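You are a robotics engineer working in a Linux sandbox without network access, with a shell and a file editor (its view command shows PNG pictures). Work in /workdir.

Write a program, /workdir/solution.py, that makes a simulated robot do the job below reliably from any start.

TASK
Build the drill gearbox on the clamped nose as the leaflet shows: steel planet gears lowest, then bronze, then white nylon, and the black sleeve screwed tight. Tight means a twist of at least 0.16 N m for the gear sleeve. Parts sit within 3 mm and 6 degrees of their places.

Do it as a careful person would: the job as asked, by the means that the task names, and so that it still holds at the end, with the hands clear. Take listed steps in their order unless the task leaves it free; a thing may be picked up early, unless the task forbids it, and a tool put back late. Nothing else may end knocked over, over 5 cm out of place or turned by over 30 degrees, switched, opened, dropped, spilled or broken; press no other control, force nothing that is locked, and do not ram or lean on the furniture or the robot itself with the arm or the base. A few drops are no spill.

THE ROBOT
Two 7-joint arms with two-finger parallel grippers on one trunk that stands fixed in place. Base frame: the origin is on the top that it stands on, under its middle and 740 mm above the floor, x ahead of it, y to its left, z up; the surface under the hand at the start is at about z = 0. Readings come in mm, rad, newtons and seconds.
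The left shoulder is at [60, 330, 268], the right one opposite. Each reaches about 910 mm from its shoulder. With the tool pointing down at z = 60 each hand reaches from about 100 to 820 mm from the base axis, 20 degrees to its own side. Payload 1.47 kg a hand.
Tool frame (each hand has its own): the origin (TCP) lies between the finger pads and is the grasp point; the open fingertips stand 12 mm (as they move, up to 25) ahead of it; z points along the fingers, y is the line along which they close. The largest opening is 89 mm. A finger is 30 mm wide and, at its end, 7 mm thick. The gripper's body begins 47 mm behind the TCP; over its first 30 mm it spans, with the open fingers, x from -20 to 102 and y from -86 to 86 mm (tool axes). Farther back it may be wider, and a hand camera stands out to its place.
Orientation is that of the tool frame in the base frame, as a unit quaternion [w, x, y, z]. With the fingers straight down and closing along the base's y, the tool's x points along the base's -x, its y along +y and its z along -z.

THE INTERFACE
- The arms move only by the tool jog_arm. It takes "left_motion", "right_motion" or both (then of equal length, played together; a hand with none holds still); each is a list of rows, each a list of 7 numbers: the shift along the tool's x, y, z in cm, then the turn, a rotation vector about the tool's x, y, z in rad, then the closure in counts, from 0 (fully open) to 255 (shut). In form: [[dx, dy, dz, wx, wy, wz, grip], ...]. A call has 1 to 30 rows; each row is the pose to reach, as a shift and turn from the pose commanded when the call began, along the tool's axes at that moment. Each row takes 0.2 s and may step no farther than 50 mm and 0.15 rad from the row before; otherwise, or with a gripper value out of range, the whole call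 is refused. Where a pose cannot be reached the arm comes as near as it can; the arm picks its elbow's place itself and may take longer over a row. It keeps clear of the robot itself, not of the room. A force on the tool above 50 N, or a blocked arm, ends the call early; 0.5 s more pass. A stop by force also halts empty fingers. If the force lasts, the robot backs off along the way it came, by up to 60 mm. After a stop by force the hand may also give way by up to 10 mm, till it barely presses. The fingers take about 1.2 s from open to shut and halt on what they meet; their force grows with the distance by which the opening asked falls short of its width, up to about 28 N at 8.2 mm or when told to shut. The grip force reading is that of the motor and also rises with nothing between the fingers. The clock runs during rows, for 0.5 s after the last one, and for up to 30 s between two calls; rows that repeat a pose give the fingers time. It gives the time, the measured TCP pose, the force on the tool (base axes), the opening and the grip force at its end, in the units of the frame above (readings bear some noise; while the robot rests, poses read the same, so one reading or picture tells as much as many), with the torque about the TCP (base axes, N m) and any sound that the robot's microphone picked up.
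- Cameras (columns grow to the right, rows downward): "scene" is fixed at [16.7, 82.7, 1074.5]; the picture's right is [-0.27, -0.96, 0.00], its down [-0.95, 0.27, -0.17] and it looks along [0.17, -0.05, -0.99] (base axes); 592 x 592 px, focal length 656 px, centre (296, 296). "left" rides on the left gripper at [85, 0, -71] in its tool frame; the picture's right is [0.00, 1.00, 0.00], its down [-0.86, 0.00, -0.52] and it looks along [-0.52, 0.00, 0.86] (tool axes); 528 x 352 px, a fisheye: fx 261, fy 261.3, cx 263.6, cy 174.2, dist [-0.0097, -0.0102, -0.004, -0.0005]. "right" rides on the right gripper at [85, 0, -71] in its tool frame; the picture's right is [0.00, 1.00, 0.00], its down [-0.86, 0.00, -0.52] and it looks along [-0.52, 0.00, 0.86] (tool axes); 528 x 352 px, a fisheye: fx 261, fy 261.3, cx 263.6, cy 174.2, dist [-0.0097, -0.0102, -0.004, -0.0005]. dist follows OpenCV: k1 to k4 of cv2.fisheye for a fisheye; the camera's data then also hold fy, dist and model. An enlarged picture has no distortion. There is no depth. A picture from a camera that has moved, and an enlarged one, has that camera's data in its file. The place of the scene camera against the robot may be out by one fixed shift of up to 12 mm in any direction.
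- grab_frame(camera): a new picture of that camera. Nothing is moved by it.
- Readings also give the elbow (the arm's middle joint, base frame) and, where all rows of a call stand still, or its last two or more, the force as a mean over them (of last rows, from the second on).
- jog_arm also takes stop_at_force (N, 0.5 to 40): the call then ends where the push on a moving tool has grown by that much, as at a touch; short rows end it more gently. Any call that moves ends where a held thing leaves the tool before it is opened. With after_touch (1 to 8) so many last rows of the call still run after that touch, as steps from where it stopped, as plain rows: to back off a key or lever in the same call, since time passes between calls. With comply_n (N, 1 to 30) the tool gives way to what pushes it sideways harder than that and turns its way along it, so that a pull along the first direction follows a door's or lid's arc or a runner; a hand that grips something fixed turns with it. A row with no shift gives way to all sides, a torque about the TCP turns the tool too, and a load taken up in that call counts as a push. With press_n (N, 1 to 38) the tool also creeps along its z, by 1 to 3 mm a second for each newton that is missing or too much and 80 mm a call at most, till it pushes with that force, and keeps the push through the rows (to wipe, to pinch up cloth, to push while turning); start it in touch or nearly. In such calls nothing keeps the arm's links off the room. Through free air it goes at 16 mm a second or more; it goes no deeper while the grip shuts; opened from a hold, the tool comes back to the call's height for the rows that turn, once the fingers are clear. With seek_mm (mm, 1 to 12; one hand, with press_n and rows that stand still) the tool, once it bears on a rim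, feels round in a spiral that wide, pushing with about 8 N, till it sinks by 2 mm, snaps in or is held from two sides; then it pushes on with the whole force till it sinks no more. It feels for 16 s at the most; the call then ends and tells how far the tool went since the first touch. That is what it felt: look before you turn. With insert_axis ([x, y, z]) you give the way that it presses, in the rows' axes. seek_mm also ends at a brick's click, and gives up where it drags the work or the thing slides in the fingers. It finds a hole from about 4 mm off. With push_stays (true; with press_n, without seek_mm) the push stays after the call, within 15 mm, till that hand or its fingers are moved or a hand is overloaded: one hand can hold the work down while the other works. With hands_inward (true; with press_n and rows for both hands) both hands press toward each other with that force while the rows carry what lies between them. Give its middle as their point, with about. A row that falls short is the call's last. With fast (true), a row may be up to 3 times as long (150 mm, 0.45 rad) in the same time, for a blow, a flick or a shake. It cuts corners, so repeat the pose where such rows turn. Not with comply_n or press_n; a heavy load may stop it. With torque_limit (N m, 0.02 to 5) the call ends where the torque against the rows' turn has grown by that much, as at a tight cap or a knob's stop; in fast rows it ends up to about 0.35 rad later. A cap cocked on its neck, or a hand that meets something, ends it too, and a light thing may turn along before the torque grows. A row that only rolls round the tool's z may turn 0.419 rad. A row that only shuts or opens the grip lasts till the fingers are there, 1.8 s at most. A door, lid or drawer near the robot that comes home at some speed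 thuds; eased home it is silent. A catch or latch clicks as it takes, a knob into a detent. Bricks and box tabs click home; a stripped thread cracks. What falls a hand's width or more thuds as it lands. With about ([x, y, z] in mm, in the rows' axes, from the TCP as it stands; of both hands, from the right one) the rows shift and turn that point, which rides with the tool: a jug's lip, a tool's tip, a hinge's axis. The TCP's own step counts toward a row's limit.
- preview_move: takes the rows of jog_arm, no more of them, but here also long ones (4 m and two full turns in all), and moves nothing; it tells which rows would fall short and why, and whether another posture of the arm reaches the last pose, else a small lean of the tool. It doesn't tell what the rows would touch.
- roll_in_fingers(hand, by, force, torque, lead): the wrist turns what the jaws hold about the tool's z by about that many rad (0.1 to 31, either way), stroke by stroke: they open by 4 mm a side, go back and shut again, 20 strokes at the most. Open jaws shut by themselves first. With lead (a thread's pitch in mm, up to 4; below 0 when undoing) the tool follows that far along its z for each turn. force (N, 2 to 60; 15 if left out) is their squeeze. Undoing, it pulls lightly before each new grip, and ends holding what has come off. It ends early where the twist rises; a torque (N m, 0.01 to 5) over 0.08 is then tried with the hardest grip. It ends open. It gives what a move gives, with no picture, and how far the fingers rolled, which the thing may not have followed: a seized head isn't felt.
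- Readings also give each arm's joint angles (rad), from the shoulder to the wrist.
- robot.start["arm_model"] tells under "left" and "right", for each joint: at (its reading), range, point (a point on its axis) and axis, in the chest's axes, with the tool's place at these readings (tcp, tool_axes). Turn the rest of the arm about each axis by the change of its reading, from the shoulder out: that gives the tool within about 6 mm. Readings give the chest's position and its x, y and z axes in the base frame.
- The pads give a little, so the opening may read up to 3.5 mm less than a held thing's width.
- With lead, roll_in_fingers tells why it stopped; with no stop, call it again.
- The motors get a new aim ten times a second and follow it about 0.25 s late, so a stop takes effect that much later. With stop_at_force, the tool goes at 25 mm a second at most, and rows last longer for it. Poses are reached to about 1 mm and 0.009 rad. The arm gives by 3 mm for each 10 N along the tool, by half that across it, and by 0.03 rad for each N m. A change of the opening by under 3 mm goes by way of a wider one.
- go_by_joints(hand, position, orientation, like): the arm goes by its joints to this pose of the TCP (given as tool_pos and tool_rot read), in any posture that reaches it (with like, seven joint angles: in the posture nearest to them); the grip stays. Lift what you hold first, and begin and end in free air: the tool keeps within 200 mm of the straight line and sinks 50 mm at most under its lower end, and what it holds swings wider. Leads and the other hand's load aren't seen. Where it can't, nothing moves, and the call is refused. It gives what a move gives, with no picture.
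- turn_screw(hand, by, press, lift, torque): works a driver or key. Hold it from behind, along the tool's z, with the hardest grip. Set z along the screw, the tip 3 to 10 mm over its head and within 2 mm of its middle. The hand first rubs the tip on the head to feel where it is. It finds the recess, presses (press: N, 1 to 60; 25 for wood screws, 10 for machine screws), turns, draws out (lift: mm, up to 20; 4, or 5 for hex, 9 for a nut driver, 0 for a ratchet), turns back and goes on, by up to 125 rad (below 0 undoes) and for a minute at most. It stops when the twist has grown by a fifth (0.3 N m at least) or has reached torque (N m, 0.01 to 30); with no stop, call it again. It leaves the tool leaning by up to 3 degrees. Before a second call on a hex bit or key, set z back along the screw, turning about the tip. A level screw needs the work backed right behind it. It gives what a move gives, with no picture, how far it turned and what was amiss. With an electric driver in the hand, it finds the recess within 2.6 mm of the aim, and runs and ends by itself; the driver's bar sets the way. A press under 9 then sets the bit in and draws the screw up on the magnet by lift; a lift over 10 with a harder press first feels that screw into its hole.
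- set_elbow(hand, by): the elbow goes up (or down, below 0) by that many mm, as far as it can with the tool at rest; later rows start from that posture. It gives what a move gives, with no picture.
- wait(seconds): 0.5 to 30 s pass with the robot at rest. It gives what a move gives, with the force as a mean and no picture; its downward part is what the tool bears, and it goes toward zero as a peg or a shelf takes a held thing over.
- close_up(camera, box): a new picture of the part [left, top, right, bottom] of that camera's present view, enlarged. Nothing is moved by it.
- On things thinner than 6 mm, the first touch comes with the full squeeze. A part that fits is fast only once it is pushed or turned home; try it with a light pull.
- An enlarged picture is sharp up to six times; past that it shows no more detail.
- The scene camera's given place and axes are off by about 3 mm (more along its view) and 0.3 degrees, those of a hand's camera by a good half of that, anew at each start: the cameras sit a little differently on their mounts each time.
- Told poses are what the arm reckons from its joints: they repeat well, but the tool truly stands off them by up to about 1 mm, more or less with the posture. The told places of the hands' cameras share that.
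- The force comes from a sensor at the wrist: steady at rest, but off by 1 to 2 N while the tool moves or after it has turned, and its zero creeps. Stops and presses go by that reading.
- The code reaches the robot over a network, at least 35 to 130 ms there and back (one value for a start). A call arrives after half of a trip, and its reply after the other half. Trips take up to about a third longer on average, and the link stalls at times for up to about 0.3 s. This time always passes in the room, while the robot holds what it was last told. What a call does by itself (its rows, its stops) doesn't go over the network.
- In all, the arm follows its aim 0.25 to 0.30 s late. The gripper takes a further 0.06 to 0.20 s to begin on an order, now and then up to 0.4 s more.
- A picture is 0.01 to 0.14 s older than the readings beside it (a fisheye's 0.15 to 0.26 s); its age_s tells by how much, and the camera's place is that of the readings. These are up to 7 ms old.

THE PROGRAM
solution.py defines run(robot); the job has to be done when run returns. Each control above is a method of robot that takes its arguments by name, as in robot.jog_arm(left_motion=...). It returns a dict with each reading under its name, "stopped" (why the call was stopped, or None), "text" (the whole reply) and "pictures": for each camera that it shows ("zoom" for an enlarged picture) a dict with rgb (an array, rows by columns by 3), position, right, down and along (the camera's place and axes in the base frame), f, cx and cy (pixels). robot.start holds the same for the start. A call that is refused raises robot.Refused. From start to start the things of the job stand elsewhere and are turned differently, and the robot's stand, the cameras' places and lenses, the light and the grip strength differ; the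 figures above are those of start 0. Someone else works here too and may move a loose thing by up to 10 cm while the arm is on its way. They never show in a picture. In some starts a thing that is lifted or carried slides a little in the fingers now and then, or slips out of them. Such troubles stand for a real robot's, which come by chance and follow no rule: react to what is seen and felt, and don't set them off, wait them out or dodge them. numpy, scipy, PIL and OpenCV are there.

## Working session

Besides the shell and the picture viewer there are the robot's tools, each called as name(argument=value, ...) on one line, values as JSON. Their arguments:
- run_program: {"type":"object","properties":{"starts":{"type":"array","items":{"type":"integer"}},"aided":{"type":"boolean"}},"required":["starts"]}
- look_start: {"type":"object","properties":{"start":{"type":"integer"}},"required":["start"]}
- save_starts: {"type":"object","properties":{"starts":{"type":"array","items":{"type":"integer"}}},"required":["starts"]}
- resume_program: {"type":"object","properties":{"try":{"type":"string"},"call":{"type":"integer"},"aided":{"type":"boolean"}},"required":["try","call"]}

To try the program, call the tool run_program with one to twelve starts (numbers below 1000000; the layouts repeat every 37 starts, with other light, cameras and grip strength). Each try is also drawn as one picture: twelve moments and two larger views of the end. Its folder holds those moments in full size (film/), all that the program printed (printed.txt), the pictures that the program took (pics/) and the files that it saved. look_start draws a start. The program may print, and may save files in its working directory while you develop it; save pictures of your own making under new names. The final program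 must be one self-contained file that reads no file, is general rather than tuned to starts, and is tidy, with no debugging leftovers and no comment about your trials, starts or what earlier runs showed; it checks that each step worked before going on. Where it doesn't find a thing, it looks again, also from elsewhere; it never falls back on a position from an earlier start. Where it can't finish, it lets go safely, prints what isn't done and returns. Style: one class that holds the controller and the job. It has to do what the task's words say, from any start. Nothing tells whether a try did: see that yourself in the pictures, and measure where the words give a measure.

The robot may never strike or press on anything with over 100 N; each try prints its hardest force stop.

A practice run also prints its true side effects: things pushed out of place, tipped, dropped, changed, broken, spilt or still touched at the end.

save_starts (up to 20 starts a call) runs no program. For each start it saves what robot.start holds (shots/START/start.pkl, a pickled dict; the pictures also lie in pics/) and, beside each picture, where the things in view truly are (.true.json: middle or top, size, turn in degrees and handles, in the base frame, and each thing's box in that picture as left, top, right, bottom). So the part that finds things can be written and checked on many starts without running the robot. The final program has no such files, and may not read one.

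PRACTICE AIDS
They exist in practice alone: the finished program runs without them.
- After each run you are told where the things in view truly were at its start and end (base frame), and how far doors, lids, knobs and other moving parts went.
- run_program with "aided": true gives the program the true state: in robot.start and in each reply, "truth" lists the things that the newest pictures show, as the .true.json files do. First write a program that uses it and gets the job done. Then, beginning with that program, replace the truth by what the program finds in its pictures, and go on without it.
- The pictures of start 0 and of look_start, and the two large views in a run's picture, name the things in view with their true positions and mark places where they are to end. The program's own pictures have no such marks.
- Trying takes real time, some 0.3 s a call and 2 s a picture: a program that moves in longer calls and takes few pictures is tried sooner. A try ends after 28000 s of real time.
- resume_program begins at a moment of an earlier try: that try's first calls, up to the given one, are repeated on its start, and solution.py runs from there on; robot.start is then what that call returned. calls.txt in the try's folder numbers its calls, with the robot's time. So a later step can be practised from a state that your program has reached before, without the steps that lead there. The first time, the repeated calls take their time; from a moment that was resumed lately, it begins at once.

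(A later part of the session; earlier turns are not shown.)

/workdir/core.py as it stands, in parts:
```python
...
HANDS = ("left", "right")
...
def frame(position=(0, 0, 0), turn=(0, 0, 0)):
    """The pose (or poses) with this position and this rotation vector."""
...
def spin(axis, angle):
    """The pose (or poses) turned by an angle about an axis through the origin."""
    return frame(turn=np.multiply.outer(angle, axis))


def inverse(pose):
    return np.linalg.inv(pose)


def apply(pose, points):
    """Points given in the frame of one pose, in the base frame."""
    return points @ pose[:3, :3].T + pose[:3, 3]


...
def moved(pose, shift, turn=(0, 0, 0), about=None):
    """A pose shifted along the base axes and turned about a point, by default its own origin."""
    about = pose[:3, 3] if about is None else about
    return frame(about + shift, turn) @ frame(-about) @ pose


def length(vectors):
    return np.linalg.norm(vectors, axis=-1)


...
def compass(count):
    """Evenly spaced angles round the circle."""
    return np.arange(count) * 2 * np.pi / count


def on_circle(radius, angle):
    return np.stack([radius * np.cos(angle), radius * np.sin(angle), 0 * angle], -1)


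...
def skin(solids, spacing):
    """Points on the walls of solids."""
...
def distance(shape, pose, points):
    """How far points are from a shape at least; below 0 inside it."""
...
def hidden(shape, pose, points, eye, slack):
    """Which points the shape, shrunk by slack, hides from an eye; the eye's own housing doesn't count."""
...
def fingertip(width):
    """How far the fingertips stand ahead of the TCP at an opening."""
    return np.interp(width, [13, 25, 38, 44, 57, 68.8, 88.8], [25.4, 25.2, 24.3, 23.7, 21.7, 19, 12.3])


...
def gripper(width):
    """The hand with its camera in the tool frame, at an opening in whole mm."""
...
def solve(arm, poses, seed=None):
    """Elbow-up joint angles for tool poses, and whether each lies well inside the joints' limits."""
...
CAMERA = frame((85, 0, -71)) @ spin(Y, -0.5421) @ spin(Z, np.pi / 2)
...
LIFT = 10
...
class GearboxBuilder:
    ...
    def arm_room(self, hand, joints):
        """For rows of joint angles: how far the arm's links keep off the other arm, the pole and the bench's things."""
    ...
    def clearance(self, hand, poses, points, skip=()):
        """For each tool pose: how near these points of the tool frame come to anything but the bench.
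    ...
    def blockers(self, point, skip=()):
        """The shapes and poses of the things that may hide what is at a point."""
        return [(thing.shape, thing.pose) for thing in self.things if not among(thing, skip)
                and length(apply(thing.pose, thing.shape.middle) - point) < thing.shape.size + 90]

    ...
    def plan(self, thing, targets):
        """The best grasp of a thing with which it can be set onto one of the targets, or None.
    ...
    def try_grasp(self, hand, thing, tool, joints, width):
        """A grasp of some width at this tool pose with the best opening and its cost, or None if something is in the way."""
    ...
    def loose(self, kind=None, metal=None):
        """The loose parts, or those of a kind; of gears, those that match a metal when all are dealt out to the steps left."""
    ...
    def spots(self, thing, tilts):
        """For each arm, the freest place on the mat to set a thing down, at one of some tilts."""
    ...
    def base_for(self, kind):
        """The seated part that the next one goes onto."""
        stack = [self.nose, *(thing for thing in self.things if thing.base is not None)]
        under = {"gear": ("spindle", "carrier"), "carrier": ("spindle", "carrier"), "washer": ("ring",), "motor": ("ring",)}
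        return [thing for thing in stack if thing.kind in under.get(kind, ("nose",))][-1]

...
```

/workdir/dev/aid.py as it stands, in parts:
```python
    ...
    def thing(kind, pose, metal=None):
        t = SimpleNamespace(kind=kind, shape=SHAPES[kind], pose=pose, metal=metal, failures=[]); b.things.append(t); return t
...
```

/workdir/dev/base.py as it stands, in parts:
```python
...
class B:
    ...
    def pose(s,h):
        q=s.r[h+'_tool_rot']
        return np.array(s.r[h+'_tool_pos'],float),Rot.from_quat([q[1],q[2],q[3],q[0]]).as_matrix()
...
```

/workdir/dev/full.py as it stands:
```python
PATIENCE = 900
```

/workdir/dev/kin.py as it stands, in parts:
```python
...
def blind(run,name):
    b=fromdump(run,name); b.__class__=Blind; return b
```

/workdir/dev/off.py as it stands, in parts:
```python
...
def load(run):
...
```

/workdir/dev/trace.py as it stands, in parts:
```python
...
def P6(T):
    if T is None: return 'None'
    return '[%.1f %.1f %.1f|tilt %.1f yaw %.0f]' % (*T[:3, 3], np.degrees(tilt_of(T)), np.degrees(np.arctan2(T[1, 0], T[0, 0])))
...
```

```bash
cd /workdir; cat src/6_controller.py; cat src/5_constants.py; sed -n '/def best_nip/,/def tried/p' dev/src_1720/7_planner.py; cat py; cat build.sh
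```

```text
# ---------------------------------------------------------------- the controller and the job

class GearboxBuilder:
    def __init__(self, robot):
        self.robot = robot
        self.readings = robot.start
        self.arms = {hand: arm_model(robot.start, hand) for hand in HANDS}
        self.feet = [frame(arm.points[0] * [1, 1, 0]) for arm in self.arms.values()]
        self.order = {hand: closure(robot.start[f"{hand}_gripper_width"]) for hand in HANDS}
        self.mount = {hand: np.zeros(3) for hand in HANDS}
        self.offset = {hand: np.zeros(3) for hand in HANDS}
        self.load = {hand: None for hand in HANDS}
        self.parked = {hand: self.links(hand) for hand in HANDS}
        self.commanded, self.doubt = {}, {}
        for hand in HANDS:
            self.start_anew(hand)
        self.working = set(HANDS)
        self.things = []
        self.floor = ABOVE_ALL
        self.sides = [-np.inf, np.inf]
        self.nose = self.clamp = self.block = self.mat = None
        self.bearing = 0
        self.swings = SWINGS
        self.traces = []
        self.steps = list(STEPS)

    # ------------------------------------------------------------ readings

    def call(self, control, **arguments):
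        try:
            reply = getattr(self.robot, control)(**arguments)
        except self.robot.Refused as refusal:
            raise Setback(f"a call was refused ({refusal})") from refusal
        if "left_tool_pos" in reply:
            self.readings = reply
        return reply

    def tool(self, hand):
        w, x, y, z = self.readings[f"{hand}_tool_rot"]
        return frame(self.readings[f"{hand}_tool_pos"] - self.offset[hand], Rotation.from_quat([x, y, z, w]).as_rotvec())

    def joints(self, hand):
        return solve(self.arms[hand], self.tool(hand), self.readings[f"{hand}_joint angles"])[0][0]

    def links(self, hand):
        return limbs(self.arms[hand], np.array([self.readings[f"{hand}_joint angles"]]))[0]

    def opening(self, hand):
        return self.readings[f"{hand}_gripper_width"]

    # ------------------------------------------------------------ clearance

    def room(self, points, skip=(), hand=None):
        """How far points are from the bench's things and from the robot's fixed parts. Those of a hand
        also have to keep off the other arm, and farther off the robot."""
        flat = points.reshape(-1, 3)
        gap = np.minimum(FAR_SIDE - flat[:, 0], 60)
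        bodies = [(thing.shape, thing.pose, 0) for thing in self.things if not among(thing, skip)]
        bodies += [(ARM_HULL, foot, -2.5) if hand else (ARM_FOOT, foot, 0) for foot in self.feet]
        bodies += [(TRUNK, frame(), 4 if hand else -2)]
        for shape, pose, margin in bodies:
            near = length(flat - apply(pose, shape.middle)) < shape.size + margin + 25
            if near.any():
                gap[near] = np.minimum(gap[near], distance(shape, pose, flat[near]) - margin)
        high = flat[:, 2] > 70
        if hand and high.any():
            gap[high] = np.minimum(gap[high], self.room_aloft(hand, flat[high]))
        return gap.reshape(points.shape[:-1])

    def room_aloft(self, hand, points):
        """How far points are from the other arm, parked, and from the camera pole."""
        to_arm = cdist(points, self.parked[other_than(hand)]) - LIMB_RADII
        return np.minimum(to_arm.min(1), cdist(points, POLE).min(1) - 22) - BODY_MARGIN

    def arm_room(self, hand, joints):
        """For rows of joint angles: how far the arm's links keep off the other arm, the pole and the bench's things."""
        balls = limbs(self.arms[hand], joints)
        gap = self.room_aloft(hand, balls.reshape(-1, 3)).reshape(balls.shape[:2]) - 42
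        low = balls[..., 2] < 340
        for thing in self.things:
            near = low & (length(balls - apply(thing.pose, thing.shape.middle)) < thing.shape.size + 90)
            if near.any():
                gap[near] = np.minimum(gap[near], distance(thing.shape, thing.pose, balls[near]) - 58)
        return gap.min(1)

    def clearance(self, hand, poses, points, skip=()):
        """For each tool pose: how near these points of the tool frame come to anything but the bench.

        What stands to the sides of the job's things isn't known, so the hand stays high there.
        """
        poses = np.reshape(poses, (-1, 4, 4))
        if len(poses) > 1 and len(poses) * len(points) > 50000:
            return np.concatenate([self.clearance(hand, half, points, skip) for half in np.array_split(poses, 2)])
        points = points @ poses[:, :3, :3].transpose(0, 2, 1) + poses[:, None, :3, 3]
        within = np.minimum(points[..., 1] - self.sides[0], self.sides[1] - points[..., 1])
        return np.minimum(self.room(points, skip, hand), np.maximum(within, points[..., 2] - ABOVE_ALL)).min(1)

    # ------------------------------------------------------------ motion

    def rows(self, hand, poses):
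        steps = inverse(self.commanded[hand]) @ np.array(poses)
        return np.column_stack([steps[:, :3, 3] / 10, turn_of(steps), np.full(len(steps), self.order[hand])]).tolist()

    def start_anew(self, hand):
        """Takes the measured pose for the commanded one, as the robot does after a stop."""
        self.commanded[hand], self.doubt[hand] = self.tool(hand), SCATTER

    def track(self, hand, pose, settled):
        """Notes a new commanded pose. Rows are relative, so a small error of the last one is carried
        along and grows with the way; a Kalman filter takes it out again where the tool is at rest."""
        lever = np.eye(6)
        lever[:3, 3:] = np.cross((pose - self.commanded[hand])[:3, 3], np.eye(3))
        doubt = lever @ self.doubt[hand] @ lever.T + SCATTER / 50
        gain = doubt @ np.linalg.inv(doubt + SCATTER) * settled
        error = gain @ [*(self.tool(hand) - pose)[:3, 3], *turn_of(self.tool(hand) @ inverse(pose))]
        self.commanded[hand], self.doubt[hand] = moved(pose, error[:3], error[3:]), doubt - gain @ doubt

    def follow(self, hand, poses, rest=0, **guards):
        """Takes the tool through poses, and holds the last for some rows. Tells why it stopped, if it did."""
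        poses = list(poses) + list(poses[-1:]) * rest
        while poses:
            batch, poses = poses[:30], poses[30:]
            reply = self.call("jog_arm", **{f"{hand}_motion": self.rows(hand, batch)}, **guards)
            short, touched = SHORT in reply["text"], TOUCH in reply["text"]
            if touched:
                line = unit((batch[-1] - self.commanded[hand])[:3, 3])
                self.track(hand, moved(batch[-1], line * ((self.tool(hand) - batch[-1])[:3, 3] @ line)), False)
            elif reply["stopped"] or short:
                self.start_anew(hand)
            else:
                self.track(hand, batch[-1], rest > 1 and not poses)
            if reply["stopped"] or short and not alike(self.tool(hand), batch[-1], 8, 0.04):
                return reply["stopped"] or SHORT
        return None

    def move(self, hand, goal, step=30, rest=2, **guards):
        return self.follow(hand, between(self.commanded[hand], goal, step), rest, **guards)

    def hold_at(self, hand, goal):
        """Takes the tool to a pose near by, and makes up for what it is then off to the side."""
        self.move(hand, goal, rest=1)
        off = (goal - self.tool(hand))[:3, 3] * [1, 1, 0]
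        if length(off) > 0.3:
            self.move(hand, moved(self.commanded[hand], off), rest=1)

    def grip(self, hand, width):
        self.order[hand] = closure(width)
        if self.call("jog_arm", **{f"{hand}_motion": [[0, 0, 0, 0, 0, 0, self.order[hand]]]})["stopped"]:
            self.start_anew(hand)

    def way_to(self, hand, goal, width=0, jams=()):
        """Tool poses that lead through free air to a goal and round the places of jams, or None.
        But for its ends, the way stays above the floor."""
        arm, load = self.arms[hand], self.load[hand]
        points = gripper(round(max(width, self.opening(hand)))).coarse
        if load:
            points = np.vstack([points, apply(load.in_hand, load.shape.skin)])
        ends, postures = np.array([self.tool(hand), goal]), np.array([self.joints(hand), solve(arm, goal)[0][0]])
        gaps, lows = self.clearance(hand, ends, points) - 1, lowest(ends, points) - 2
        arm_gap = min(self.arm_room(hand, postures).min() - 3, 0)

        def free(joints, margin, climb):
            poses = forward(arm, joints)[0]
            apart = poses[:, None, :3, 3] - ends[:, :3, 3]
            gap = np.minimum((gaps + 0.07 * length(apart)).min(1), margin)
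            low = np.minimum((lows + climb * np.maximum(length(apart[..., :2]) - 30, 0)).min(1), self.floor)
            clear = (self.clearance(hand, poses, points) > gap) & (lowest(poses, points) > low) & (self.arm_room(hand, joints) > arm_gap)
            for jam in jams:
                clear &= length(poses[:, :3, 3] - jam) > min(70, 0.8 * length(ends[:, :3, 3] - jam).min())
            return clear

        corners = postures if free(glide(postures, 0.4), WAY_MARGIN, 1).all() else None
        for margin, climb in ((WAY_MARGIN, 1), (5, 1), (5, 0.2), (1.5, 0.2)):
            if corners is None:
                nodes = np.vstack([postures, stations(arm, ends, postures)])
                corners = shortest_way(nodes, partial(free, margin=margin, climb=climb))
        if corners is None:
            return None
        poses = forward(arm, glide(corners, 0.15))[0]
        pace = np.clip(self.clearance(hand, poses[1:], points) / WAY_MARGIN, 0.3, 1)
        steps = np.maximum(length(np.diff(poses[:, :3, 3], axis=0)) / 36, length(turn_of(poses[1:] @ inverse(poses[:-1]))) / 0.115)
        rows = np.unique(np.floor(np.append(0, np.cumsum(steps / pace))), return_index=True)[1][1:]
        return [*poses[rows], goal]

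    def jam_on(self, hand, way):
        """Where on a way the arm would fall short, or None."""
        way = way[::-(len(way) // 30 + 1)][::-1]
        rows = np.array(self.rows(hand, way))
        for before, turn in zip(rows[:, 3:6], rows[1:, 3:6]):
            turn -= 2 * np.pi * unit(turn) * (length(turn - before) > np.pi)
        text = self.call("preview_move", **{f"{hand}_motion": rows.tolist()})["text"]
        for row, shift, turn in re.findall(r"row (\d+): [^;]*; short by ([\d.]+) mm and ([\d.]+) rad", text):
            if float(shift) > 2.5 or float(turn) > 0.03:
                return way[int(row) - 1][:3, 3]
        return None

    def raise_elbow(self, hand):
        """Takes an elbow that has drifted out and down back up to where the plans have it."""
        arm = self.arms[hand]
        sag = forward(arm, solve(arm, self.tool(hand))[0])[1][0, 3, 2] - self.readings[f"{hand}_elbow"][2]
        if sag > 20:
            self.call("set_elbow", hand=hand, by=min(sag, 200))

    def take(self, hand, way):
        """Follows a way; piece by piece where the hand leans so far that the arm could sink with its elbow."""
        piece = 6 if tilt_of(np.array(way)).min() < np.pi - STEEP else len(way)
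        for first in range(0, len(way), piece):
            if piece < len(way) or tilt_of(way[-1]) < np.pi - STEEP:
                self.raise_elbow(hand)
            stopped = self.follow(hand, way[first:first + piece], 3 * (first + piece >= len(way)))
            if stopped:
                return stopped
        return None if alike(self.commanded[hand], way[-1], 1.5, 0.015) else self.move(hand, way[-1])

    def go(self, hand, goal, width=None):
        """Goes through free air to a pose, setting the opening on the way. Where the arm is held up, it backs off."""
        jams = []
        for _ in range(5):
            way = self.way_to(hand, goal, width or 0, jams)
            if way is None:
                break
            if width is not None:
                self.order[hand] = closure(width)
            jam = self.jam_on(hand, way)
            if jam is None:
                stopped = self.take(hand, way)
                if not stopped and alike(self.tool(hand), goal, 3, 0.03):
                    return
                if self.load[hand]:
                    self.check_load(hand)
                jam = self.tool(hand)[:3, 3]
                self.move(hand, way[max(length(np.array(way)[:, :3, 3] - jam).argmin() - 2, 0)])
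            elif length(jam - goal[:3, 3]) < 5:
                break
            jams.append(jam)
        raise Setback("there is no free way for the hand")

    def untwist(self, hand):
        """Takes an arm that stands with its upper arm or its forearm turned round into the posture of the plans."""
        if np.abs(self.readings[f"{hand}_joint angles"])[[2, 4]].max() > 1.7:
            self.move(hand, moved(self.commanded[hand], Z * 60))
            self.call("go_by_joints", hand=hand, position=self.readings[f"{hand}_tool_pos"], orientation=self.readings[f"{hand}_tool_rot"],
                      like=solve(self.arms[hand], self.tool(hand))[0][0].tolist())
            self.start_anew(hand)

    def park(self, hand):
        if hand in self.working:
            self.go(hand, parking(self.arms[hand], self.swings[0]))
            self.untwist(hand)
            self.parked[hand] = self.links(hand)
            self.working.discard(hand)

    def park_anew(self, swings):
        """Parks both arms at the first of some swings; it decides where their shoulders stand out."""
        self.swings = swings
        for hand in sorted(HANDS, key=lambda hand: hand not in self.working):
            self.working.add(hand)
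            self.park(hand)

    def travel(self, hand, goal, width=None):
        """Parks the other arm, then goes to a pose."""
        self.park(other_than(hand))
        self.working.add(hand)
        self.go(hand, goal, width)

    def effort(self, hand, joints):
        """What it costs to reach rows of joint angles: the way there, and being near a joint's end."""
        way = np.abs(joints - self.readings[f"{hand}_joint angles"])[:, [0, 6]] @ [0.1, 0.06]
        cramped = np.maximum(np.abs(joints[:, [0, 3, 6]] - [0, 1.92, 0]) - [1.9, 1.02, 2.3], 0).sum(1)
        return way + cramped + 0.1 * (hand not in self.working)

    # ------------------------------------------------------------ pictures

    def picture(self, hand, point, radius):
        """An enlarged picture of the ball with this radius round a point."""
        lens = self.robot.start["pictures"][hand]
        right, down, along = apply(inverse(self.tool(hand) @ CAMERA), point)
        off_axis = np.arctan2(np.hypot(right, down), along)
        middle = [lens["cx"], lens["cy"]] + lens["f"] * off_axis * unit(np.array([right, down]))
        half = np.clip(lens["f"] * np.arctan2(radius, length([right, down, along])), 44, 170)
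        middle = np.clip(middle, half, np.array(lens["rgb"].shape[1::-1]) - half)
        reply = self.call("close_up", camera=hand, box=[*(middle - half).tolist(), *(middle + half).tolist()])
        tool = self.tool(hand)
        view = make_view(reply["pictures"]["zoom"], tool, tool[:3, :3] @ self.mount[hand] - self.offset[hand], self.opening(hand))
        view.links = np.vstack([self.links(hand)[:-12], self.links(other_than(hand))])
        return view

    def picture_of(self, hand, points):
        """An enlarged picture that takes in some points."""
        eye = apply(self.tool(hand), CAMERA[:3, 3])
        rays = 130 * unit(points - eye)
        middle = (rays.min(0) + rays.max(0)) / 2
        return self.picture(hand, eye + middle, length(rays - middle).max() + 2)

    def shows(self, view, points, things=(), margin=7):
        """Which points a view shows, with neither the robot nor these things before them."""
        seen = in_picture(view, project(view, points), 8)
        bodies = [(view.hand, view.tool, 3), (TRUNK, frame(), margin), *((thing.shape, thing.pose, margin) for thing in things)]
        for shape, pose, grown in bodies + [(ARM_FOOT, foot, min(margin, 5)) for foot in self.feet]:
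            seen[seen] = ~hidden(shape, pose, points[seen], view.eye, -grown)
        for balls, radius in ((view.links, 65), (POLE, 26)):
            rays = unit(points[seen] - view.eye)
            along = np.maximum(rays @ (balls - view.eye).T, 0)
            seen[seen] = (length(balls - view.eye) ** 2 - along ** 2).min(1) > radius ** 2
        return seen

    def blockers(self, point, skip=()):
        """The shapes and poses of the things that may hide what is at a point."""
        return [(thing.shape, thing.pose) for thing in self.things if not among(thing, skip)
                and length(apply(thing.pose, thing.shape.middle) - point) < thing.shape.size + 90]

    def look(self, point, radius, away, slant, hands=HANDS, bearing=None):
        """Takes a picture of a point from so far away, slanting by about so much from the vertical."""
        turn, slants = (grid.ravel() for grid in np.meshgrid(compass(24), np.arange(0, 1.1, 0.15)))
        tools = frame(point) @ spin(Z, turn) @ spin(Y, slants) @ frame(Z * away) @ spin(Y, -0.27) @ spin(X, np.pi) @ frame(-CAMERA[:3, 3])
        choices, tries = [], 3
        for hand in hands:
            joints, reached = solve(self.arms[hand], tools)
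            across = -point[1] * np.sign(self.arms[hand].points[0, 1])
            costs = 2 * np.abs(slants - slant) + self.effort(hand, joints) + max(across - 60, 0) / 150
            if bearing is not None:
                costs += np.abs(wrap(turn - bearing))
            choices += [(costs[k], hand, k, joints[k]) for k in np.flatnonzero(reached)]
        for _, hand, k, joints in sorted(choices, key=lambda choice: choice[0]):
            sight = point + unit(apply(tools[k], CAMERA[:3, 3]) - point) * np.arange(45, away, 10)[:, None]
            if (self.clearance(hand, tools[k], gripper(89).coarse)[0] > 20 and self.arm_room(hand, joints[None])[0] > 0
                    and lowest(tools[k], gripper(89).corners) > self.floor and self.room(sight).min() > 0):
                try:
                    self.travel(hand, tools[k], 89)
                    return self.picture(hand, point, radius)
                except Setback:
                    tries -= 1
                    if not tries:
                        break
        return None

    def calibrate(self, hand):
        """Finds how the camera sits on its mount from looks all round the nose. Returns how far off this arm has the nose."""
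        rows, seen = [], []
        outward = np.angle((self.nose.pose[:3, 3] - self.arms[hand].points[0]) @ [1, 1j, 0])
        for bearing in (-1.9, 0, 1.9):
            view = self.look(apply(self.nose.pose, Z * 55), 36, 165, 0.45, [hand], outward + bearing)
            if view:
                pose, support = locate(view, self.nose.shape, [self.nose.pose], spread(9, 1), [4, 4, 4, 0.003, 0.003, 0.01])
                if support > 0.5:
                    rows.append(np.hstack([np.eye(3)[:, :2], -view.tool[:3, :3]]))
                    seen.append(pose[:3, 3] - self.nose.pose[:3, 3])
        if not rows:
            raise Setback("the nose isn't where it was seen")
        rows, seen = np.vstack(rows), np.concatenate(seen)
        found = np.linalg.solve(rows.T @ rows + np.diag([0, 0, 0.02, 0.02, 0.02]), rows.T @ seen)
        self.mount[hand] += found[2:]
        return np.array([*found[:2], 0])


SHORT = "out of reach"
TOUCH = "lies on the row's line"
SCATTER = np.diag([0.5] * 3 + [0.004] * 3) ** 2
LET_GO = 6
LIFT = 10
MOST_LEAN = 1.1
STEEP = 0.6
SEEN = 0.4
MISSES = [(0, 0), (0, 0), (0, 0.9), (0, -0.9), (0.7, 0), (-0.7, 0), (0, 1.8), (0, -1.8)]
SEAT_LEVELS = {"spindle": 22.6, "ring": 62, "washer": 41.2, "motor": 33, "sleeve": 54, "gear": 0, "carrier": 0}
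HOVER = {"spindle": 12, "gear": 13, "carrier": 25, "ring": 12, "washer": 25, "motor": 25, "sleeve": 12}


RESTS = {"gear": [(0, 1), (np.pi / 2, 15)], "carrier": [(0, 1), (0.56, 16), (0.3, 8), (np.pi, 1), (-2.47, 24)],
         "spindle": [(0, 1), (1.26, 36), (np.pi, 1), (-2.47, 36)], "motor": [(0, 1), (1.67, 36), (1.35, 36), (1, 36), (np.pi, 1)],
         "ring": [(0, 1), (np.pi / 2, 36)], "sleeve": [(0, 1), (np.pi, 1), (np.pi / 2, 36)]}
COUNTS = {"motor": 1, "sleeve": 1, "ring": 1, "washer": 1, "spindle": 1, "carrier": 2, "gear": 9}
STEPS = [("spindle", None), *[("gear", "steel")] * 3, ("carrier", None), *[("gear", "bronze")] * 3, ("carrier", None),
         *[("gear", "nylon")] * 3, ("ring", None), ("washer", None), ("motor", None), ("sleeve", None)]
ABOVE_ALL = 280
ABOVE_PARTS = 80
TIPS_UPRIGHT = {"gear": (0, 0.3, 0.55), "carrier": (0, 0.56, 1, 1.3)}
TIGHT = 0.3
TRIES = 60
PATIENCE = 1500
THREAD = 5


def lies_flat(thing):
    """Whether a thing is the washer, with no room under its rim. Only the pads' corners get hold of it then,
    pressed onto the mat, and a hard squeeze makes it pop out."""
    return bool(thing.kind == "washer" and thing.pose[2, 3] < 20 and abs(thing.pose[2, 2]) > 0.99)


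def make_target(place, tilts=(0,), cost=0, skip=(), hover=30, releases=(0, 2, 4, 7), haste=0.1, on_pin=False, **facts):
    """A place to set a part down at one of some tilts, coming from hover above it. The part is let go at one
    of the heights releases, at a cost of haste for each mm. The things to skip aren't in the hand's way."""
    return SimpleNamespace(place=place, tilts=tilts, cost=cost, skip=skip, hover=hover, releases=releases, haste=haste,
                           on_pin=on_pin, **facts)


    def best_nip(self, gear):
        """The best grasp of a gear's top with the very tips of the fingers, or None. The tips lean, with their
        lower corners on the bench. A gear on its edge is taken by its faces."""
        width, top, headings = gear.shape.width, 9, compass(48)
        if looks(gear.shape, gear.pose)[0] is GEAR_ON_EDGE:
            width, top, headings = 9, 13, np.arctan2(-gear.pose[0, 2], gear.pose[1, 2]) + compass(2)
        heading, lean, side = (grid.ravel() for grid in np.meshgrid(headings, np.arange(-0.6, 0.61, 0.02), np.arange(-12, 12.1, 1)))
        level = 15 * np.abs(np.sin(lean)) - side * np.sin(lean)
        places = apply(gear.pose, gear.shape.middle) * [1, 1, 0] + np.outer(level, Z)
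        tools = frame(places) @ spin(Z, heading) @ spin(Y, lean) @ spin(X, np.pi) @ frame(-np.outer(side, X) - Z * fingertip(width))
        costs = np.maximum(level + 5 - top, 0) + 0.3 * np.maximum(np.abs(side) - 8, 0) + np.abs(lean)
        corners, choices = gripper(round(width + 5)).corners, []
        for hand in HANDS:
            order = np.flatnonzero(top - level > 2.2)
            for points in (corners[corners[:, 2] > 20], corners[::4], corners):
                order = order[self.clearance(hand, tools[order], points, [gear]) > 0.8]
            order = order[costs[order].argsort()[:300]]
            joints, reached = solve(self.arms[hand], tools[order])
            totals = costs[order] + self.effort(hand, joints)
            choices += [(totals[k], hand, order[k], joints[k]) for k in np.flatnonzero(reached)]
        best = None
        for bound, hand, k, joints in sorted(choices, key=lambda choice: choice[0]):
            if best and bound >= best.cost - 0.5:
                break
            grasp = not any(self.tried(gear, tools[k], hand)) and self.try_grasp(hand, gear, tools[k], joints, width)
            if grasp:
                grasp.cost += bound
                best = grasp if best is None or grasp.cost < best.cost else best
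        return best

    def tried(self, thing, tool, hand):
#!/bin/bash
cd /workdir/dev; PYTHONPATH=/workdir/dev:$PYTHONPATH exec python3 "$@"
#!/bin/bash
cd /workdir; cat src/[0-9]*.py > core.py
if [ -n "$1" ]; then cat core.py dev/trace.py $1 > solution.py; else grep -v '^ *LOG(' core.py > solution.py; fi
python3 -c "import ast;ast.parse(open('solution.py').read())"; wc -l solution.py
```

```bash
cd /workdir; ./build.sh dev/full.py; cat > dev/z5.py <<'E'
from kin import *
import time
def nip(self, thing, leanmax=0.61, usestart=True):
        shape, axis = thing.shape, thing.pose[:3, 2]
        middle = apply(thing.pose, shape.middle if thing.kind == "gear" else Z * shape.hold)
        width, top, headings, rises = shape.width, 9, compass(48), 0
        if thing.kind != "gear":
            top, headings = middle[2] + 0.42 * width, np.arctan2(axis[1], axis[0]) + compass(2)
            rises = np.arange(0, top, 1.5)
        grids = np.meshgrid(headings, np.arange(-0.6, leanmax, 0.02), np.arange(-12, 12.1, 1), rises)
        heading, lean, side, rise = (grid.ravel() for grid in grids)
        level = rise + 15 * np.abs(np.sin(lean)) - side * np.sin(lean)
        places = middle * [1, 1, 0] + np.outer(level, Z)
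        tools = frame(places) @ spin(Z, heading) @ spin(Y, lean) @ spin(X, np.pi) @ frame(-np.outer(side, X) - Z * fingertip(width))
        costs = np.maximum(level + 5 - top, 0) + 0.3 * np.maximum(np.abs(side) - 8, 0) + np.abs(lean) + 0.05 * rise
        ranked = np.flatnonzero(top - level > 2.2)
        ranked = ranked[costs[ranked].argsort()]
        corners, choices = gripper(round(width + 5)).corners, []
        starts = frame(on_circle(0.5 * width, compass(24)))
        cl=self.clearance(None, starts @ thing.pose, shape.skin, [thing]); print(cl.round(1))
        start = starts[cl.argmax()]; print('start',start[:3,3], 'top',top)
        for hand in HANDS:
            order=ranked
            for points in (corners[corners[:, 2] > 20], corners[::4], corners):
                order = order[self.clearance(hand, tools[order], points, [thing]) > 0.8]
            print(hand,len(ranked),len(order))
            if not len(order): continue
            joints, reached = solve(self.arms[hand], tools[order])
            print(' reached',reached.sum())
            order,joints=order[reached],joints[reached]
            if not len(order): continue
            a=self.clearance(hand, start @ tools[order], corners, [thing]) > 0.8
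            r=solve(self.arms[hand], start @ tools[order], joints)[1]
            print(' start clear',a.sum(),'reach',r.sum(),(a&r).sum())
            n=0
            for k,q,aa,rr in list(zip(order,joints,a,r))[:400]:
                g=self.try_grasp(hand,thing,tools[k],q,width)
                if g:
                    n+=1
                    if n<6: print('  ok',P6(tools[k]),'cost %.2f %.2f lean %.2f side %d rise %.1f'%(costs[k],g.cost,lean[k],side[k],rise[k]),aa,rr)
            print(' good',n)
b=blind('070_start113','s14'); m=b.loose('motor')[0]; nip(b,m)
b=blind('069_start88','s07'); g=min(b.loose('gear'),key=lambda t:length(t.pose[:2,3]-[78,-255])); print(P6(g.pose), len(g.failures)); nip(b,g)
E
time ./py z5.py
```

```text
2169 solution.py
[-13.4 -13.  -10.7  -9.   -5.1  -1.5   3.4   8.3  12.1  15.6  18.   19.   18.8  17.3  13.6   8.7   4.    1.7  -2.3  -6.2  -8.5 -11.5 -13.5 -13.4]
start [-18.35   4.92   0.  ] top 36.78778047336238
left 62816 3404
 reached 0
right 62816 3404
 reached 154
 start clear 119 reach 48 48
  ok [136.41 -454.41 56.53|tilt 159.4 yaw 80.4] cost 1.78 0.74 lean -0.36 side -7 rise 28.5 False False
  ok [136.25 -455.34 56.53|tilt 159.4 yaw 80.4] cost 1.78 0.74 lean -0.36 side -6 rise 28.5 False False
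  ok [136.56 -453.49 56.53|tilt 159.4 yaw 80.4] cost 1.78 0.74 lean -0.36 side -8 rise 28.5 False False
  ok [136.10 -456.26 56.53|tilt 159.4 yaw 80.4] cost 2.02 0.74 lean -0.36 side -5 rise 28.5 False False
  ok [136.72 -452.57 56.53|tilt 159.4 yaw 80.4] cost 2.08 0.74 lean -0.36 side -9 rise 28.5 False False
 good 51
[78.95 -253.98 0.05|tilt 0.4 yaw 7.8] 0
[10.3 11.9 13.3 14.5 15.2 15.5 15.4 14.7 13.7 12.3 10.6  8.8  7.   5.3  3.8  2.6  1.9  1.5  1.7  2.3  3.5  4.9  6.6  8.5]
start [1.81 6.76 0.  ] top 9
left 55728 15
 reached 12
 start clear 0 reach 12 0
 good 0
right 55728 15
 reached 0
real	0m27.953s
user	0m25.556s
sys	0m0.121s
```

```bash
cd /workdir; cat > dev/z6.py <<'E'
exec(open('z5.py').read().split("b=blind")[0].replace("            n=0\n","""            for k,q,aa,rr in [x for x in zip(order,joints,a,r) if x[2] or thing.kind=='gear'][::(8 if thing.kind!='gear' else 2)]:
                tool=tools[k]
                back = 30 + fingertip(width) - apply(inverse(tool) @ thing.pose, shape.skin)[:, 2].min()
                way = tool @ frame(np.outer([0, 0.15, 0.3, 0.5, 0.75, 1], -Z * back))
                opened=gripper(round(width+5)); closed=gripper(round(width)); carried = apply(inverse(tool) @ thing.pose, shape.skin)
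                lifted = frame(Z * LIFT) @ way[:4]; eye = apply(way[-1], CAMERA[:3, 3])
                unseen = np.any([hidden(*other, apply(thing.pose, shape.skin[::5]), eye, 0) for other in self.blockers(tool[:3, 3], [thing])] or [[0]], 0)
                print('   ',P6(tool),'l %.2f s %d r %.1f'%(lean[k],side[k],rise[k]),aa,rr,'coarse %.1f'%self.clearance(hand, tool, opened.coarse, [thing])[0],self.clearance(hand, way, opened.skin, [thing]).round(1),'carr %.1f'%distance(opened, np.eye(4), carried).min(),'lift %.1f %.1f'%(self.clearance(None, lifted, carried, [thing]).min(),self.clearance(hand, lifted, closed.coarse, [thing]).min()),'uns %.2f'%unseen.mean(),solve(self.arms[hand], way, q)[1],'arm %.0f'%self.arm_room(hand,q[None])[0],q.round(2))
            continue
            n=0
"""))
b=blind('070_start113','s14'); m=b.loose('motor')[0]; nip(b,m)
b=blind('069_start88','s07'); g=min(b.loose('gear'),key=lambda t:length(t.pose[:2,3]-[78,-255])); print(P6(g.pose), len(g.failures)); nip(b,g)
E
time ./py z6.py; sed -n 1,125p src/3_arm.py
```

```text
[-13.4 -13.  -10.7  -9.   -5.1  -1.5   3.4   8.3  12.1  15.6  18.   19.   18.8  17.3  13.6   8.7   4.    1.7  -2.3  -6.2  -8.5 -11.5 -13.5 -13.4]
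start [-18.35   4.92   0.  ] top 36.78778047336238
left 62816 3404
 reached 0
right 62816 3404
 reached 154
 start clear 119 reach 48 48
    [136.56 -453.49 56.53|tilt 159.4 yaw -99.6] l 0.36 s 8 r 28.5 True False coarse 1.0 [ 1.   4.9  2.7 -0.4 -4.2 -8. ] carr 5.0 lift 1.9 -0.4 uns 0.00 [ True  True  True  True  True  True] arm 129 [-1.24 -0.59  0.    3.09  0.2   0.97  0.35]
    [136.17 -455.83 56.63|tilt 158.2 yaw -99.6] l 0.38 s 6 r 28.5 True True coarse 1.0 [  1.    1.4  -1.   -4.2  -8.1 -12.1] carr 5.3 lift 1.9 -4.2 uns 0.00 [ True  True  True  True  True  True] arm 139 [-1.26 -0.55  0.    3.07  0.21  0.98  0.33]
    [136.02 -456.74 56.63|tilt 158.2 yaw -99.6] l 0.38 s 5 r 28.5 True True coarse 1.0 [  1.    0.5  -1.9  -5.   -8.9 -12.9] carr 5.5 lift 1.9 -5.0 uns 0.00 [ True  True  True  True  True  True] arm 141 [-1.26 -0.55  0.    3.07  0.21  0.97  0.33]
    [135.87 -457.63 56.41|tilt 160.5 yaw -99.6] l 0.34 s 3 r 28.5 True False coarse 1.0 [ 1.   2.2  0.1 -2.6 -6.1 -9.6] carr 5.5 lift 1.9 -2.6 uns 0.00 [ True  True  True  True  True  True] arm 127 [-1.24 -0.6   0.    3.1   0.2   0.96  0.36]
    [136.48 -453.99 58.13|tilt 158.2 yaw -99.6] l 0.38 s 8 r 30.0 True False coarse 2.5 [  2.5   3.3   0.9  -2.2  -6.1 -10. ] carr 5.5 lift 1.9 -2.2 uns 0.00 [ True  True  True  True  True  True] arm 135 [-1.25 -0.57  0.    3.07  0.21  0.99  0.34]
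    [136.94 -451.25 58.13|tilt 158.2 yaw 80.4] l -0.38 s -11 r 30.0 True False coarse 2.5 [2.5 8.5 7.4 8.  8.2 8.3] carr 5.5 lift 1.9 11.2 uns 0.00 [ True  True  True  True  True  True] arm 131 [-1.25 -0.58  0.    3.08  0.21  0.99 -2.8 ]
    [135.71 -458.57 56.63|tilt 158.2 yaw -99.6] l 0.38 s 3 r 28.5 True True coarse 1.0 [  1.   -1.3  -3.6  -6.7 -10.6 -14.5] carr 5.5 lift 1.9 -6.7 uns 0.00 [ True  True  True  True  True  True] arm 143 [-1.26 -0.54  0.    3.06  0.21  0.97  0.33]
    [137.10 -450.33 58.13|tilt 158.2 yaw -99.6] l 0.38 s 12 r 30.0 True False coarse 2.5 [ 2.5  6.8  4.4  1.2 -2.8 -6.8] carr 5.5 lift 1.9 1.2 uns 0.00 [ True  True  True  True  True  True] arm 130 [-1.25 -0.59  0.    3.09  0.21  0.99  0.35]
    [135.40 -460.42 56.41|tilt 160.5 yaw -99.6] l 0.34 s 0 r 28.5 True False coarse 1.0 [  1.   -0.6  -2.6  -5.3  -8.7 -12. ] carr 5.6 lift 1.9 -5.3 uns 0.00 [ True  True  True  True  True  True] arm 131 [-1.25 -0.59  0.    3.09  0.19  0.95  0.35]
    [137.03 -450.72 59.53|tilt 159.4 yaw -99.6] l 0.36 s 11 r 31.5 True False coarse 4.0 [ 4.   7.8  5.6  2.7 -0.9 -4.6] carr 5.8 lift 1.9 2.7 uns 0.00 [ True  True  True  True  True  True] arm 121 [-1.24 -0.62  0.    3.1   0.2   1.    0.36]
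    [135.87 -457.63 57.91|tilt 160.5 yaw -99.6] l 0.34 s 3 r 30.0 True False coarse 2.5 [ 2.5  2.3  0.3 -2.4 -5.8 -9.1] carr 5.7 lift 1.9 -2.4 uns 0.00 [ True  True  True  True  True  True] arm 125 [-1.24 -0.61  0.    3.09  0.19  0.97  0.36]
    [136.92 -451.40 59.80|tilt 155.9 yaw -99.6] l 0.42 s 12 r 31.5 True True coarse 3.8 [  3.    0.4   0.9  -2.6  -6.9 -11.3] carr 5.7 lift 1.9 -2.6 uns 0.00 [ True  True  True  True  True  True] arm 145 [-1.27 -0.54  0.    3.05  0.22  1.02  0.32]
    [135.79 -458.11 58.03|tilt 159.4 yaw -99.6] l 0.36 s 3 r 30.0 True False coarse 2.5 [  2.5   0.5  -1.6  -4.5  -8.  -11.5] carr 5.7 lift 1.9 -4.5 uns 0.00 [ True  True  True  True  True  True] arm 133 [-1.25 -0.58  0.    3.08  0.2   0.97  0.34]
    [135.71 -458.57 58.13|tilt 158.2 yaw -99.6] l 0.38 s 3 r 30.0 True True coarse 1.0 [  1.   -1.2  -3.5  -6.5 -10.2 -13.9] carr 5.7 lift 1.9 -6.5 uns 0.00 [ True  True  True  True  True  True] arm 141 [-1.26 -0.55  0.    3.06  0.21  0.98  0.33]
    [137.10 -450.33 61.13|tilt 158.2 yaw 80.4] l -0.38 s -12 r 33.0 True False coarse 5.5 [ 5.5 10.5  9.2  9.4  9.8 10.1] carr 6.2 lift 1.9 13.4 uns 0.00 [ True  True  True  True  True  True] arm 126 [-1.25 -0.6   0.    3.08  0.21  1.01 -2.79]
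[78.95 -253.98 0.05|tilt 0.4 yaw 7.8] 0
[10.3 11.9 13.3 14.5 15.2 15.5 15.4 14.7 13.7 12.3 10.6  8.8  7.   5.3  3.8  2.6  1.9  1.5  1.7  2.3  3.5  4.9  6.6  8.5]
start [1.81 6.76 0.  ] top 9
left 55728 15
 reached 12
 start clear 0 reach 12 0
    [82.10 -242.13 28.68|tilt 162.8 yaw 75.0] l 0.30 s -5 r 0.0 False True coarse -3.3 [-3.3 -0.1  0.5  2.4  2.7  2.1] carr 2.5 lift 8.5 0.5 uns 1.00 [ True  True  True  True  True  True] arm 17 [1.54 0.51 0.   2.09 0.33 0.27 2.54]
    [82.34 -241.21 28.68|tilt 162.8 yaw 75.0] l 0.30 s -6 r 0.0 False True coarse -3.3 [-3.3 -0.1  1.   1.5  1.9  1.2] carr 2.5 lift 8.5 1.1 uns 1.00 [ True  True  True  True  True  True] arm 18 [1.54 0.51 0.   2.09 0.33 0.27 2.54]
    [82.86 -239.29 28.39|tilt 165.1 yaw 75.0] l 0.26 s -9 r 0.0 False True coarse -2.2 [-2.2  0.   1.7  1.5  1.5  0.9] carr 2.5 lift 8.5 1.0 uns 1.00 [ True  True  True  True  True  True] arm 13 [1.53 0.51 0.   2.07 0.24 0.32 2.61]
    [84.72 -240.00 28.68|tilt 162.8 yaw 67.5] l 0.30 s -8 r 0.0 False True coarse -3.3 [-3.3 -0.2  1.4  2.2  2.6  2. ] carr 2.4 lift 8.5 0.5 uns 1.00 [ True  True  True  True  True  True] arm 15 [1.52 0.51 0.   2.07 0.42 0.31 2.32]
    [82.97 -238.86 28.54|tilt 164.0 yaw 75.0] l 0.28 s -9 r 0.0 False True coarse -2.7 [-2.7  0.4  1.9  0.5  0.4 -0.3] carr 2.5 lift 8.5 2.7 uns 1.00 [ True  True  True  True  True  True] arm 17 [1.53 0.51 0.   2.09 0.29 0.3  2.58]
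    [83.36 -237.42 28.39|tilt 165.1 yaw 75.0] l 0.26 s -11 r 0.0 False True coarse -2.2 [-2.2 -0.1  1.1  0.8 -0.3 -0.9] carr 2.5 lift 8.5 2.4 uns 1.00 [ True  True  True  True  True  True] arm 14 [1.53 0.51 0.   2.08 0.25 0.32 2.61]
right 55728 15
 reached 0
# ---------------------------------------------------------------- arm kinematics

ELBOW_UP = np.array([0, 0, 0, 2.2, 0, 0.8, 0])
ROWS_A_RAD = np.array([12, 12, 5, 11, 7, 9, 8])
JOINTS_FROM = np.array([-2.6, -1.7, -3, 0.6, -2.2, 0.25, -2.8])
JOINTS_TO = np.array([2.6, 1.9, 3, 3.1, 2.2, 2.7, 2.8])
LIMB_RADII = np.clip(44 + 25 * (np.arange(42) - 12), 44, 103)
SWINGS = [0.95, 1.6, 0.4]


def arm_model(start, hand):
    """An arm's joints in the base frame."""
    told = start["arm_model"][hand]
    chest = frame(start["chest position"], turn_of(np.transpose(start["chest axes"])))
    tool = frame(told["tcp"], turn_of(np.transpose(told["tool_axes"])))
    return SimpleNamespace(at=np.array(told["at"]), limits=np.array(told["range"]), tool=chest @ tool,
                           points=apply(chest, np.array(told["point"])),
                           axes=unit(np.array(told["axis"]) @ chest[:3, :3].T))


def forward(arm, joints):
    """For rows of joint angles: the tool's poses, and the joints' places and axes."""
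    pose, places, axes = np.tile(np.eye(4), (len(joints), 1, 1)), [], []
    for point, axis, angle in zip(arm.points, arm.axes, (joints - arm.at).T):
        places.append(pose[:, :3, :3] @ point + pose[:, :3, 3])
        axes.append(pose[:, :3, :3] @ axis)
        pose = pose @ frame(point, np.outer(angle, axis)) @ frame(-point)
    return pose @ arm.tool, np.stack(places, 1), np.stack(axes, 1)


def solve(arm, poses, seed=None):
    """Elbow-up joint angles for tool poses, and whether each lies well inside the joints' limits."""
    poses = np.reshape(poses, (-1, 4, 4))
    joints = np.zeros((len(poses), 7)) + (ELBOW_UP if seed is None else seed)
    if seed is None:
        wrist = poses[:, :3, 3] - 240 * poses[:, :3, 2] - arm.points[0]
        joints[:, 0] = arm.axes[0, 2] * np.arctan2(wrist[:, 1], wrist[:, 0])
        rest = inverse(forward(arm, joints)[0]) @ poses
        joints[:, 6] = np.arctan2(rest[:, 1, 0] - rest[:, 0, 1], rest[:, 0, 0] + rest[:, 1, 1])
    for _ in range(14):
        tool, places, axes = forward(arm, joints)
        error = np.hstack([(poses - tool)[:, :3, 3] / 300, turn_of(poses @ inverse(tool))])
        if (np.abs(error) < 1e-4).all():
            break
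        slopes = np.concatenate([np.cross(axes, tool[:, None, :3, 3] - places) / 300, axes], -1)
        slopes[:, 2] = 0
        step = slopes @ np.linalg.solve(slopes.transpose(0, 2, 1) @ slopes + 1e-3 * np.eye(6), error[..., None])
        joints += step[..., 0] / np.maximum(1, np.abs(step).max(1) / 0.4)
    if seed is None:
        joints[:, 6] = wrap(joints[:, 6])
    inside = (joints > np.maximum(arm.limits[:, 0], JOINTS_FROM)) & (joints < np.minimum(arm.limits[:, 1], JOINTS_TO))
    return joints, (length(error) < 3e-3) & inside.all(1)


def limbs(arm, joints):
    """For rows of joint angles: the middles of balls that fill the arm from shoulder to wrist."""
    tool, places, axes = forward(arm, joints)
    shoulder = places[:, [1]] + axes[:, [1]] * np.array([[-86], [86]])
    chain = np.concatenate([shoulder, places[:, [1, 2, 3, 4, 6]], (tool[:, :3, 3] - 200 * tool[:, :3, 2])[:, None]], 1)
    share = np.linspace(0, 1, 6)[:, None]
    return (chain[:, :-1, None] + np.diff(chain, axis=1)[:, :, None] * share).reshape(len(joints), -1, 3)


def glide(corners, step):
    """Rows of joint angles along straight lines through corners, about so many rows of a move apart."""
    return np.vstack([np.linspace(a, b, int(length((b - a) * ROWS_A_RAD) / step) + 2) for a, b in zip(corners, corners[1:])])


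def stations(arm, ends, postures):
    """Joint angles through which a way between two poses may lead: round about both, and high up."""
    found = []
    for pose, posture in zip(ends, postures):
        ways = unit(np.vstack([Z, -pose[:3, 2], Z - pose[:3, 2], on_circle(1, compass(8)) + 0.25 * Z, on_circle(1, compass(8)) + 1.2 * Z]))
        shifts = np.vstack([ways * 45, ways * 110, ways[:3] * 180, ways[:3] * 260])
        joints, reached = solve(arm, frame(shifts) @ pose, posture)
        found.append(joints[reached])
    first, last = postures
    for share, (reach, height) in product((0, 0.5, 1), ((260, 60), (400, 60), (330, 180))):
        swing = (first + (last - first) * share)[0] * arm.axes[0, 2]
        aloft = solve(arm, frame(arm.points[0] + on_circle(reach, swing) + Z * height) @ spin(X, np.pi))[0][0]
        found.append([[*aloft[:6], roll] for roll in np.linspace(first[6], last[6], 3)])
    return np.vstack(found)


def shortest_way(nodes, free):
    """The corners of a short way from the first of some rows of joint angles to the second, or None.
    Links are checked as they are needed; those that pass near a blocked one become dearer."""
    nodes = np.vstack([nodes[:2], nodes[2:][free(nodes[2:])]])
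    spans = cdist(nodes * ROWS_A_RAD, nodes * ROWS_A_RAD)
    costs, passed = spans + 1, set()
    for end in (0, 1):
        heading = unit((nodes - nodes[end]) * ROWS_A_RAD) / ROWS_A_RAD
        blocked = ~free(nodes[end] + heading * 0.5) | ~free(nodes[end] + heading * np.minimum(spans[:, [end]], 2))
        costs[end, blocked] = costs[blocked, end] = np.inf
    for _ in range(300):
        before = dijkstra(costs, indices=1, return_predecessors=True)[1]
        if before[0] < 0:
            break
        way = [0]
        while way[-1] != 1:
            way.append(before[way[-1]])
        for link in (link for link in zip(way, way[1:]) if link not in passed):
            lines = (glide(nodes[list(link)], step) for step in (2.5, 0.4))
            blocked = next(filter(len, (line[~free(line)] for line in lines)), None)
            if blocked is not None:
                apart = length((nodes - blocked[len(blocked) // 2]) * ROWS_A_RAD)
                costs += 2 * np.exp(spans - apart - apart[:, None])
                costs[link] = costs[link[::-1]] = np.inf
                break
            passed.add(link)
        else:
            return nodes[way]
    return None


def parking(arm, swing):
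    """The tool's pose while an arm waits, swung out to its own side by so much."""
    shoulder = arm.points[0]
    return frame(shoulder + Z * 60) @ spin(Z, np.sign(shoulder[1]) * swing) @ frame(X * 390) @ spin(X, np.pi)


def other_than(hand):
    return HANDS[hand == "left"]


real	0m25.020s
user	0m22.138s
sys	0m0.186s
```

```bash
cd /workdir; grep -n -i "tray" src/*.py | head -20; python3 -c "
import json,glob
for f in sorted(glob.glob('shots/2/**/*scene*.true.json',recursive=True)):
    d=json.load(open(f)); 
    for t in (d if isinstance(d,list) else d.get('things',d)): print(str(t)[:260])
"; cat > dev/z7.py <<'E'
from kin import *
for sh in (0,10,14,20,28):
    b=blind('070_start113','s14'); m=b.loose('motor')[0]
    t=[t for t in b.things if t.kind=='tray'][0]; t.pose=moved(t.pose,X*sh)
    if sh==0: print(P6(t.pose),P6(m.pose),[(x.kind,P6(x.pose)) for x in b.loose()])
    seats=b.seats('motor',b.base_for('motor'))
    g=b.plan(m,seats); print(sh,g and (g.hand,P6(g.tool),g.cost))
    if not g:
        for tilts in ((0,),(1.67,)):
            g=b.plan(m,b.spots(m,tilts)); print('  aside',tilts,g and (g.hand,P6(g.tool),g.cost))
E
time ./py z7.py
```

```text
src/2_shapes.py:129:    "tray": make_shape([brick((-90, 90), (-55, 55), (0, 28))]),
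src/8_survey.py:47:        """Finds the mat, the leaflets and the tray by their colours. Returns the pose of the wooden block's middle."""
src/8_survey.py:61:                self.add("tray", pose)
{'name': 'output spindle', 'centre': [371.0, 11.0, 27.0], 'size': [38.0, 38.0, 53.0], 'yaw': -79.0, 'tilt': 0, 'foot_top_z': [0.0, 53.0], 'box': [123, 332, 148, 363]}
{'name': 'steel planet gear', 'centre': [19.0, -222.0, 5.0], 'size': [14.0, 13.0, 9.0], 'yaw': 167.0, 'tilt': 0, 'foot_top_z': [0.0, 9.0], 'box': [401, 384, 411, 396]}
{'name': 'steel planet gear', 'centre': [117.0, 20.0, 5.0], 'size': [14.0, 13.0, 9.0], 'yaw': -42.0, 'tilt': 0, 'foot_top_z': [0.0, 9.0], 'box': [241, 448, 253, 461]}
{'name': 'steel planet gear', 'centre': [220.0, 2.0, 5.0], 'size': [14.0, 13.0, 9.0], 'yaw': -111.0, 'tilt': 0, 'foot_top_z': [0.0, 9.0], 'box': [202, 400, 213, 413]}
{'name': 'planet carrier', 'centre': [298.0, -68.0, 11.0], 'size': [38.0, 38.0, 21.0], 'yaw': -137.0, 'tilt': 0, 'foot_top_z': [0.0, 21.0], 'box': [195, 342, 219, 361]}
{'name': 'bronze planet gear', 'centre': [399.0, 151.0, 5.0], 'size': [14.0, 13.0, 9.0], 'yaw': 177.0, 'tilt': 0, 'foot_top_z': [0.0, 9.0], 'box': [48, 395, 60, 407]}
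{'name': 'bronze planet gear', 'centre': [134.0, -70.0, 5.0], 'size': [14.0, 13.0, 9.0], 'yaw': -85.0, 'tilt': 0, 'foot_top_z': [0.0, 9.0], 'box': [277, 403, 288, 415]}
{'name': 'bronze planet gear', 'centre': [366.0, -64.0, 5.0], 'size': [14.0, 13.0, 9.0], 'yaw': -112.0, 'tilt': 0, 'foot_top_z': [0.0, 9.0], 'box': [173, 330, 183, 340]}
{'name': 'planet carrier', 'centre': [382.0, -383.0, 11.0], 'size': [38.0, 38.0, 21.0], 'yaw': 157.0, 'tilt': 31, 'foot_top_z': [-8.0, 31.0], 'box': [290, 232, 309, 250]}
{'name': 'nylon planet gear', 'centre': [281.0, -120.0, 5.0], 'size': [14.0, 13.0, 9.0], 'yaw': 1.0, 'tilt': 0, 'foot_top_z': [0.0, 9.0], 'box': [233, 337, 243, 347]}
{'name': 'nylon planet gear', 'centre': [133.0, -103.0, 5.0], 'size': [14.0, 13.0, 9.0], 'yaw': -92.0, 'tilt': 0, 'foot_top_z': [0.0, 9.0], 'box': [292, 390, 303, 402]}
{'name': 'nylon planet gear', 'centre': [347.0, -120.0, 5.0], 'size': [14.0, 13.0, 9.0], 'yaw': 156.0, 'tilt': 0, 'foot_top_z': [0.0, 9.0], 'box': [206, 318, 216, 328]}
{'name': 'ring gear', 'centre': [123.0, -179.0, 22.0], 'size': [49.0, 48.0, 43.0], 'yaw': -166.0, 'tilt': 0, 'foot_top_z': [0.0, 43.0], 'box': [320, 343, 352, 385]}
{'name': 'thrust washer', 'centre': [264.0, -275.0, 27.0], 'size': [44.0, 44.0, 2.0], 'yaw': 84.0, 'tilt': 0, 'foot_top_z': [26.0, 28.0], 'box': [296, 281, 321, 299]}
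{'name': 'drill motor', 'centre': [139.0, -440.0, 21.0], 'size': [49.0, 49.0, 76.0], 'yaw': -18.0, 'tilt': 96, 'foot_top_z': [-16.0, 59.0]}
{'name': 'gear sleeve', 'centre': [283.0, 33.0, 29.0], 'size': [57.0, 56.0, 58.0], 'yaw': 32.0, 'tilt': 0, 'foot_top_z': [0.0, 58.0], 'box': [139, 358, 184, 413]}
[248.00 -496.00 0.00|tilt 0.0 yaw 0.2] [145.02 -403.35 25.55|tilt 95.4 yaw 72.9] [('sleeve', '[282.41 32.03 0.19|tilt 0.4 yaw -0.4]'), ('motor', '[145.02 -403.35 25.55|tilt 95.4 yaw 72.9]')]
0 None
  aside (0,) None
  aside (1.67,) None
10 None
  aside (0,) None
  aside (1.67,) None
14 None
  aside (0,) None
  aside (1.67,) None
20 None
  aside (0,) None
  aside (1.67,) None
28 None
  aside (0,) None
  aside (1.67,) None
real	0m7.649s
user	0m5.506s
sys	0m0.180s
```

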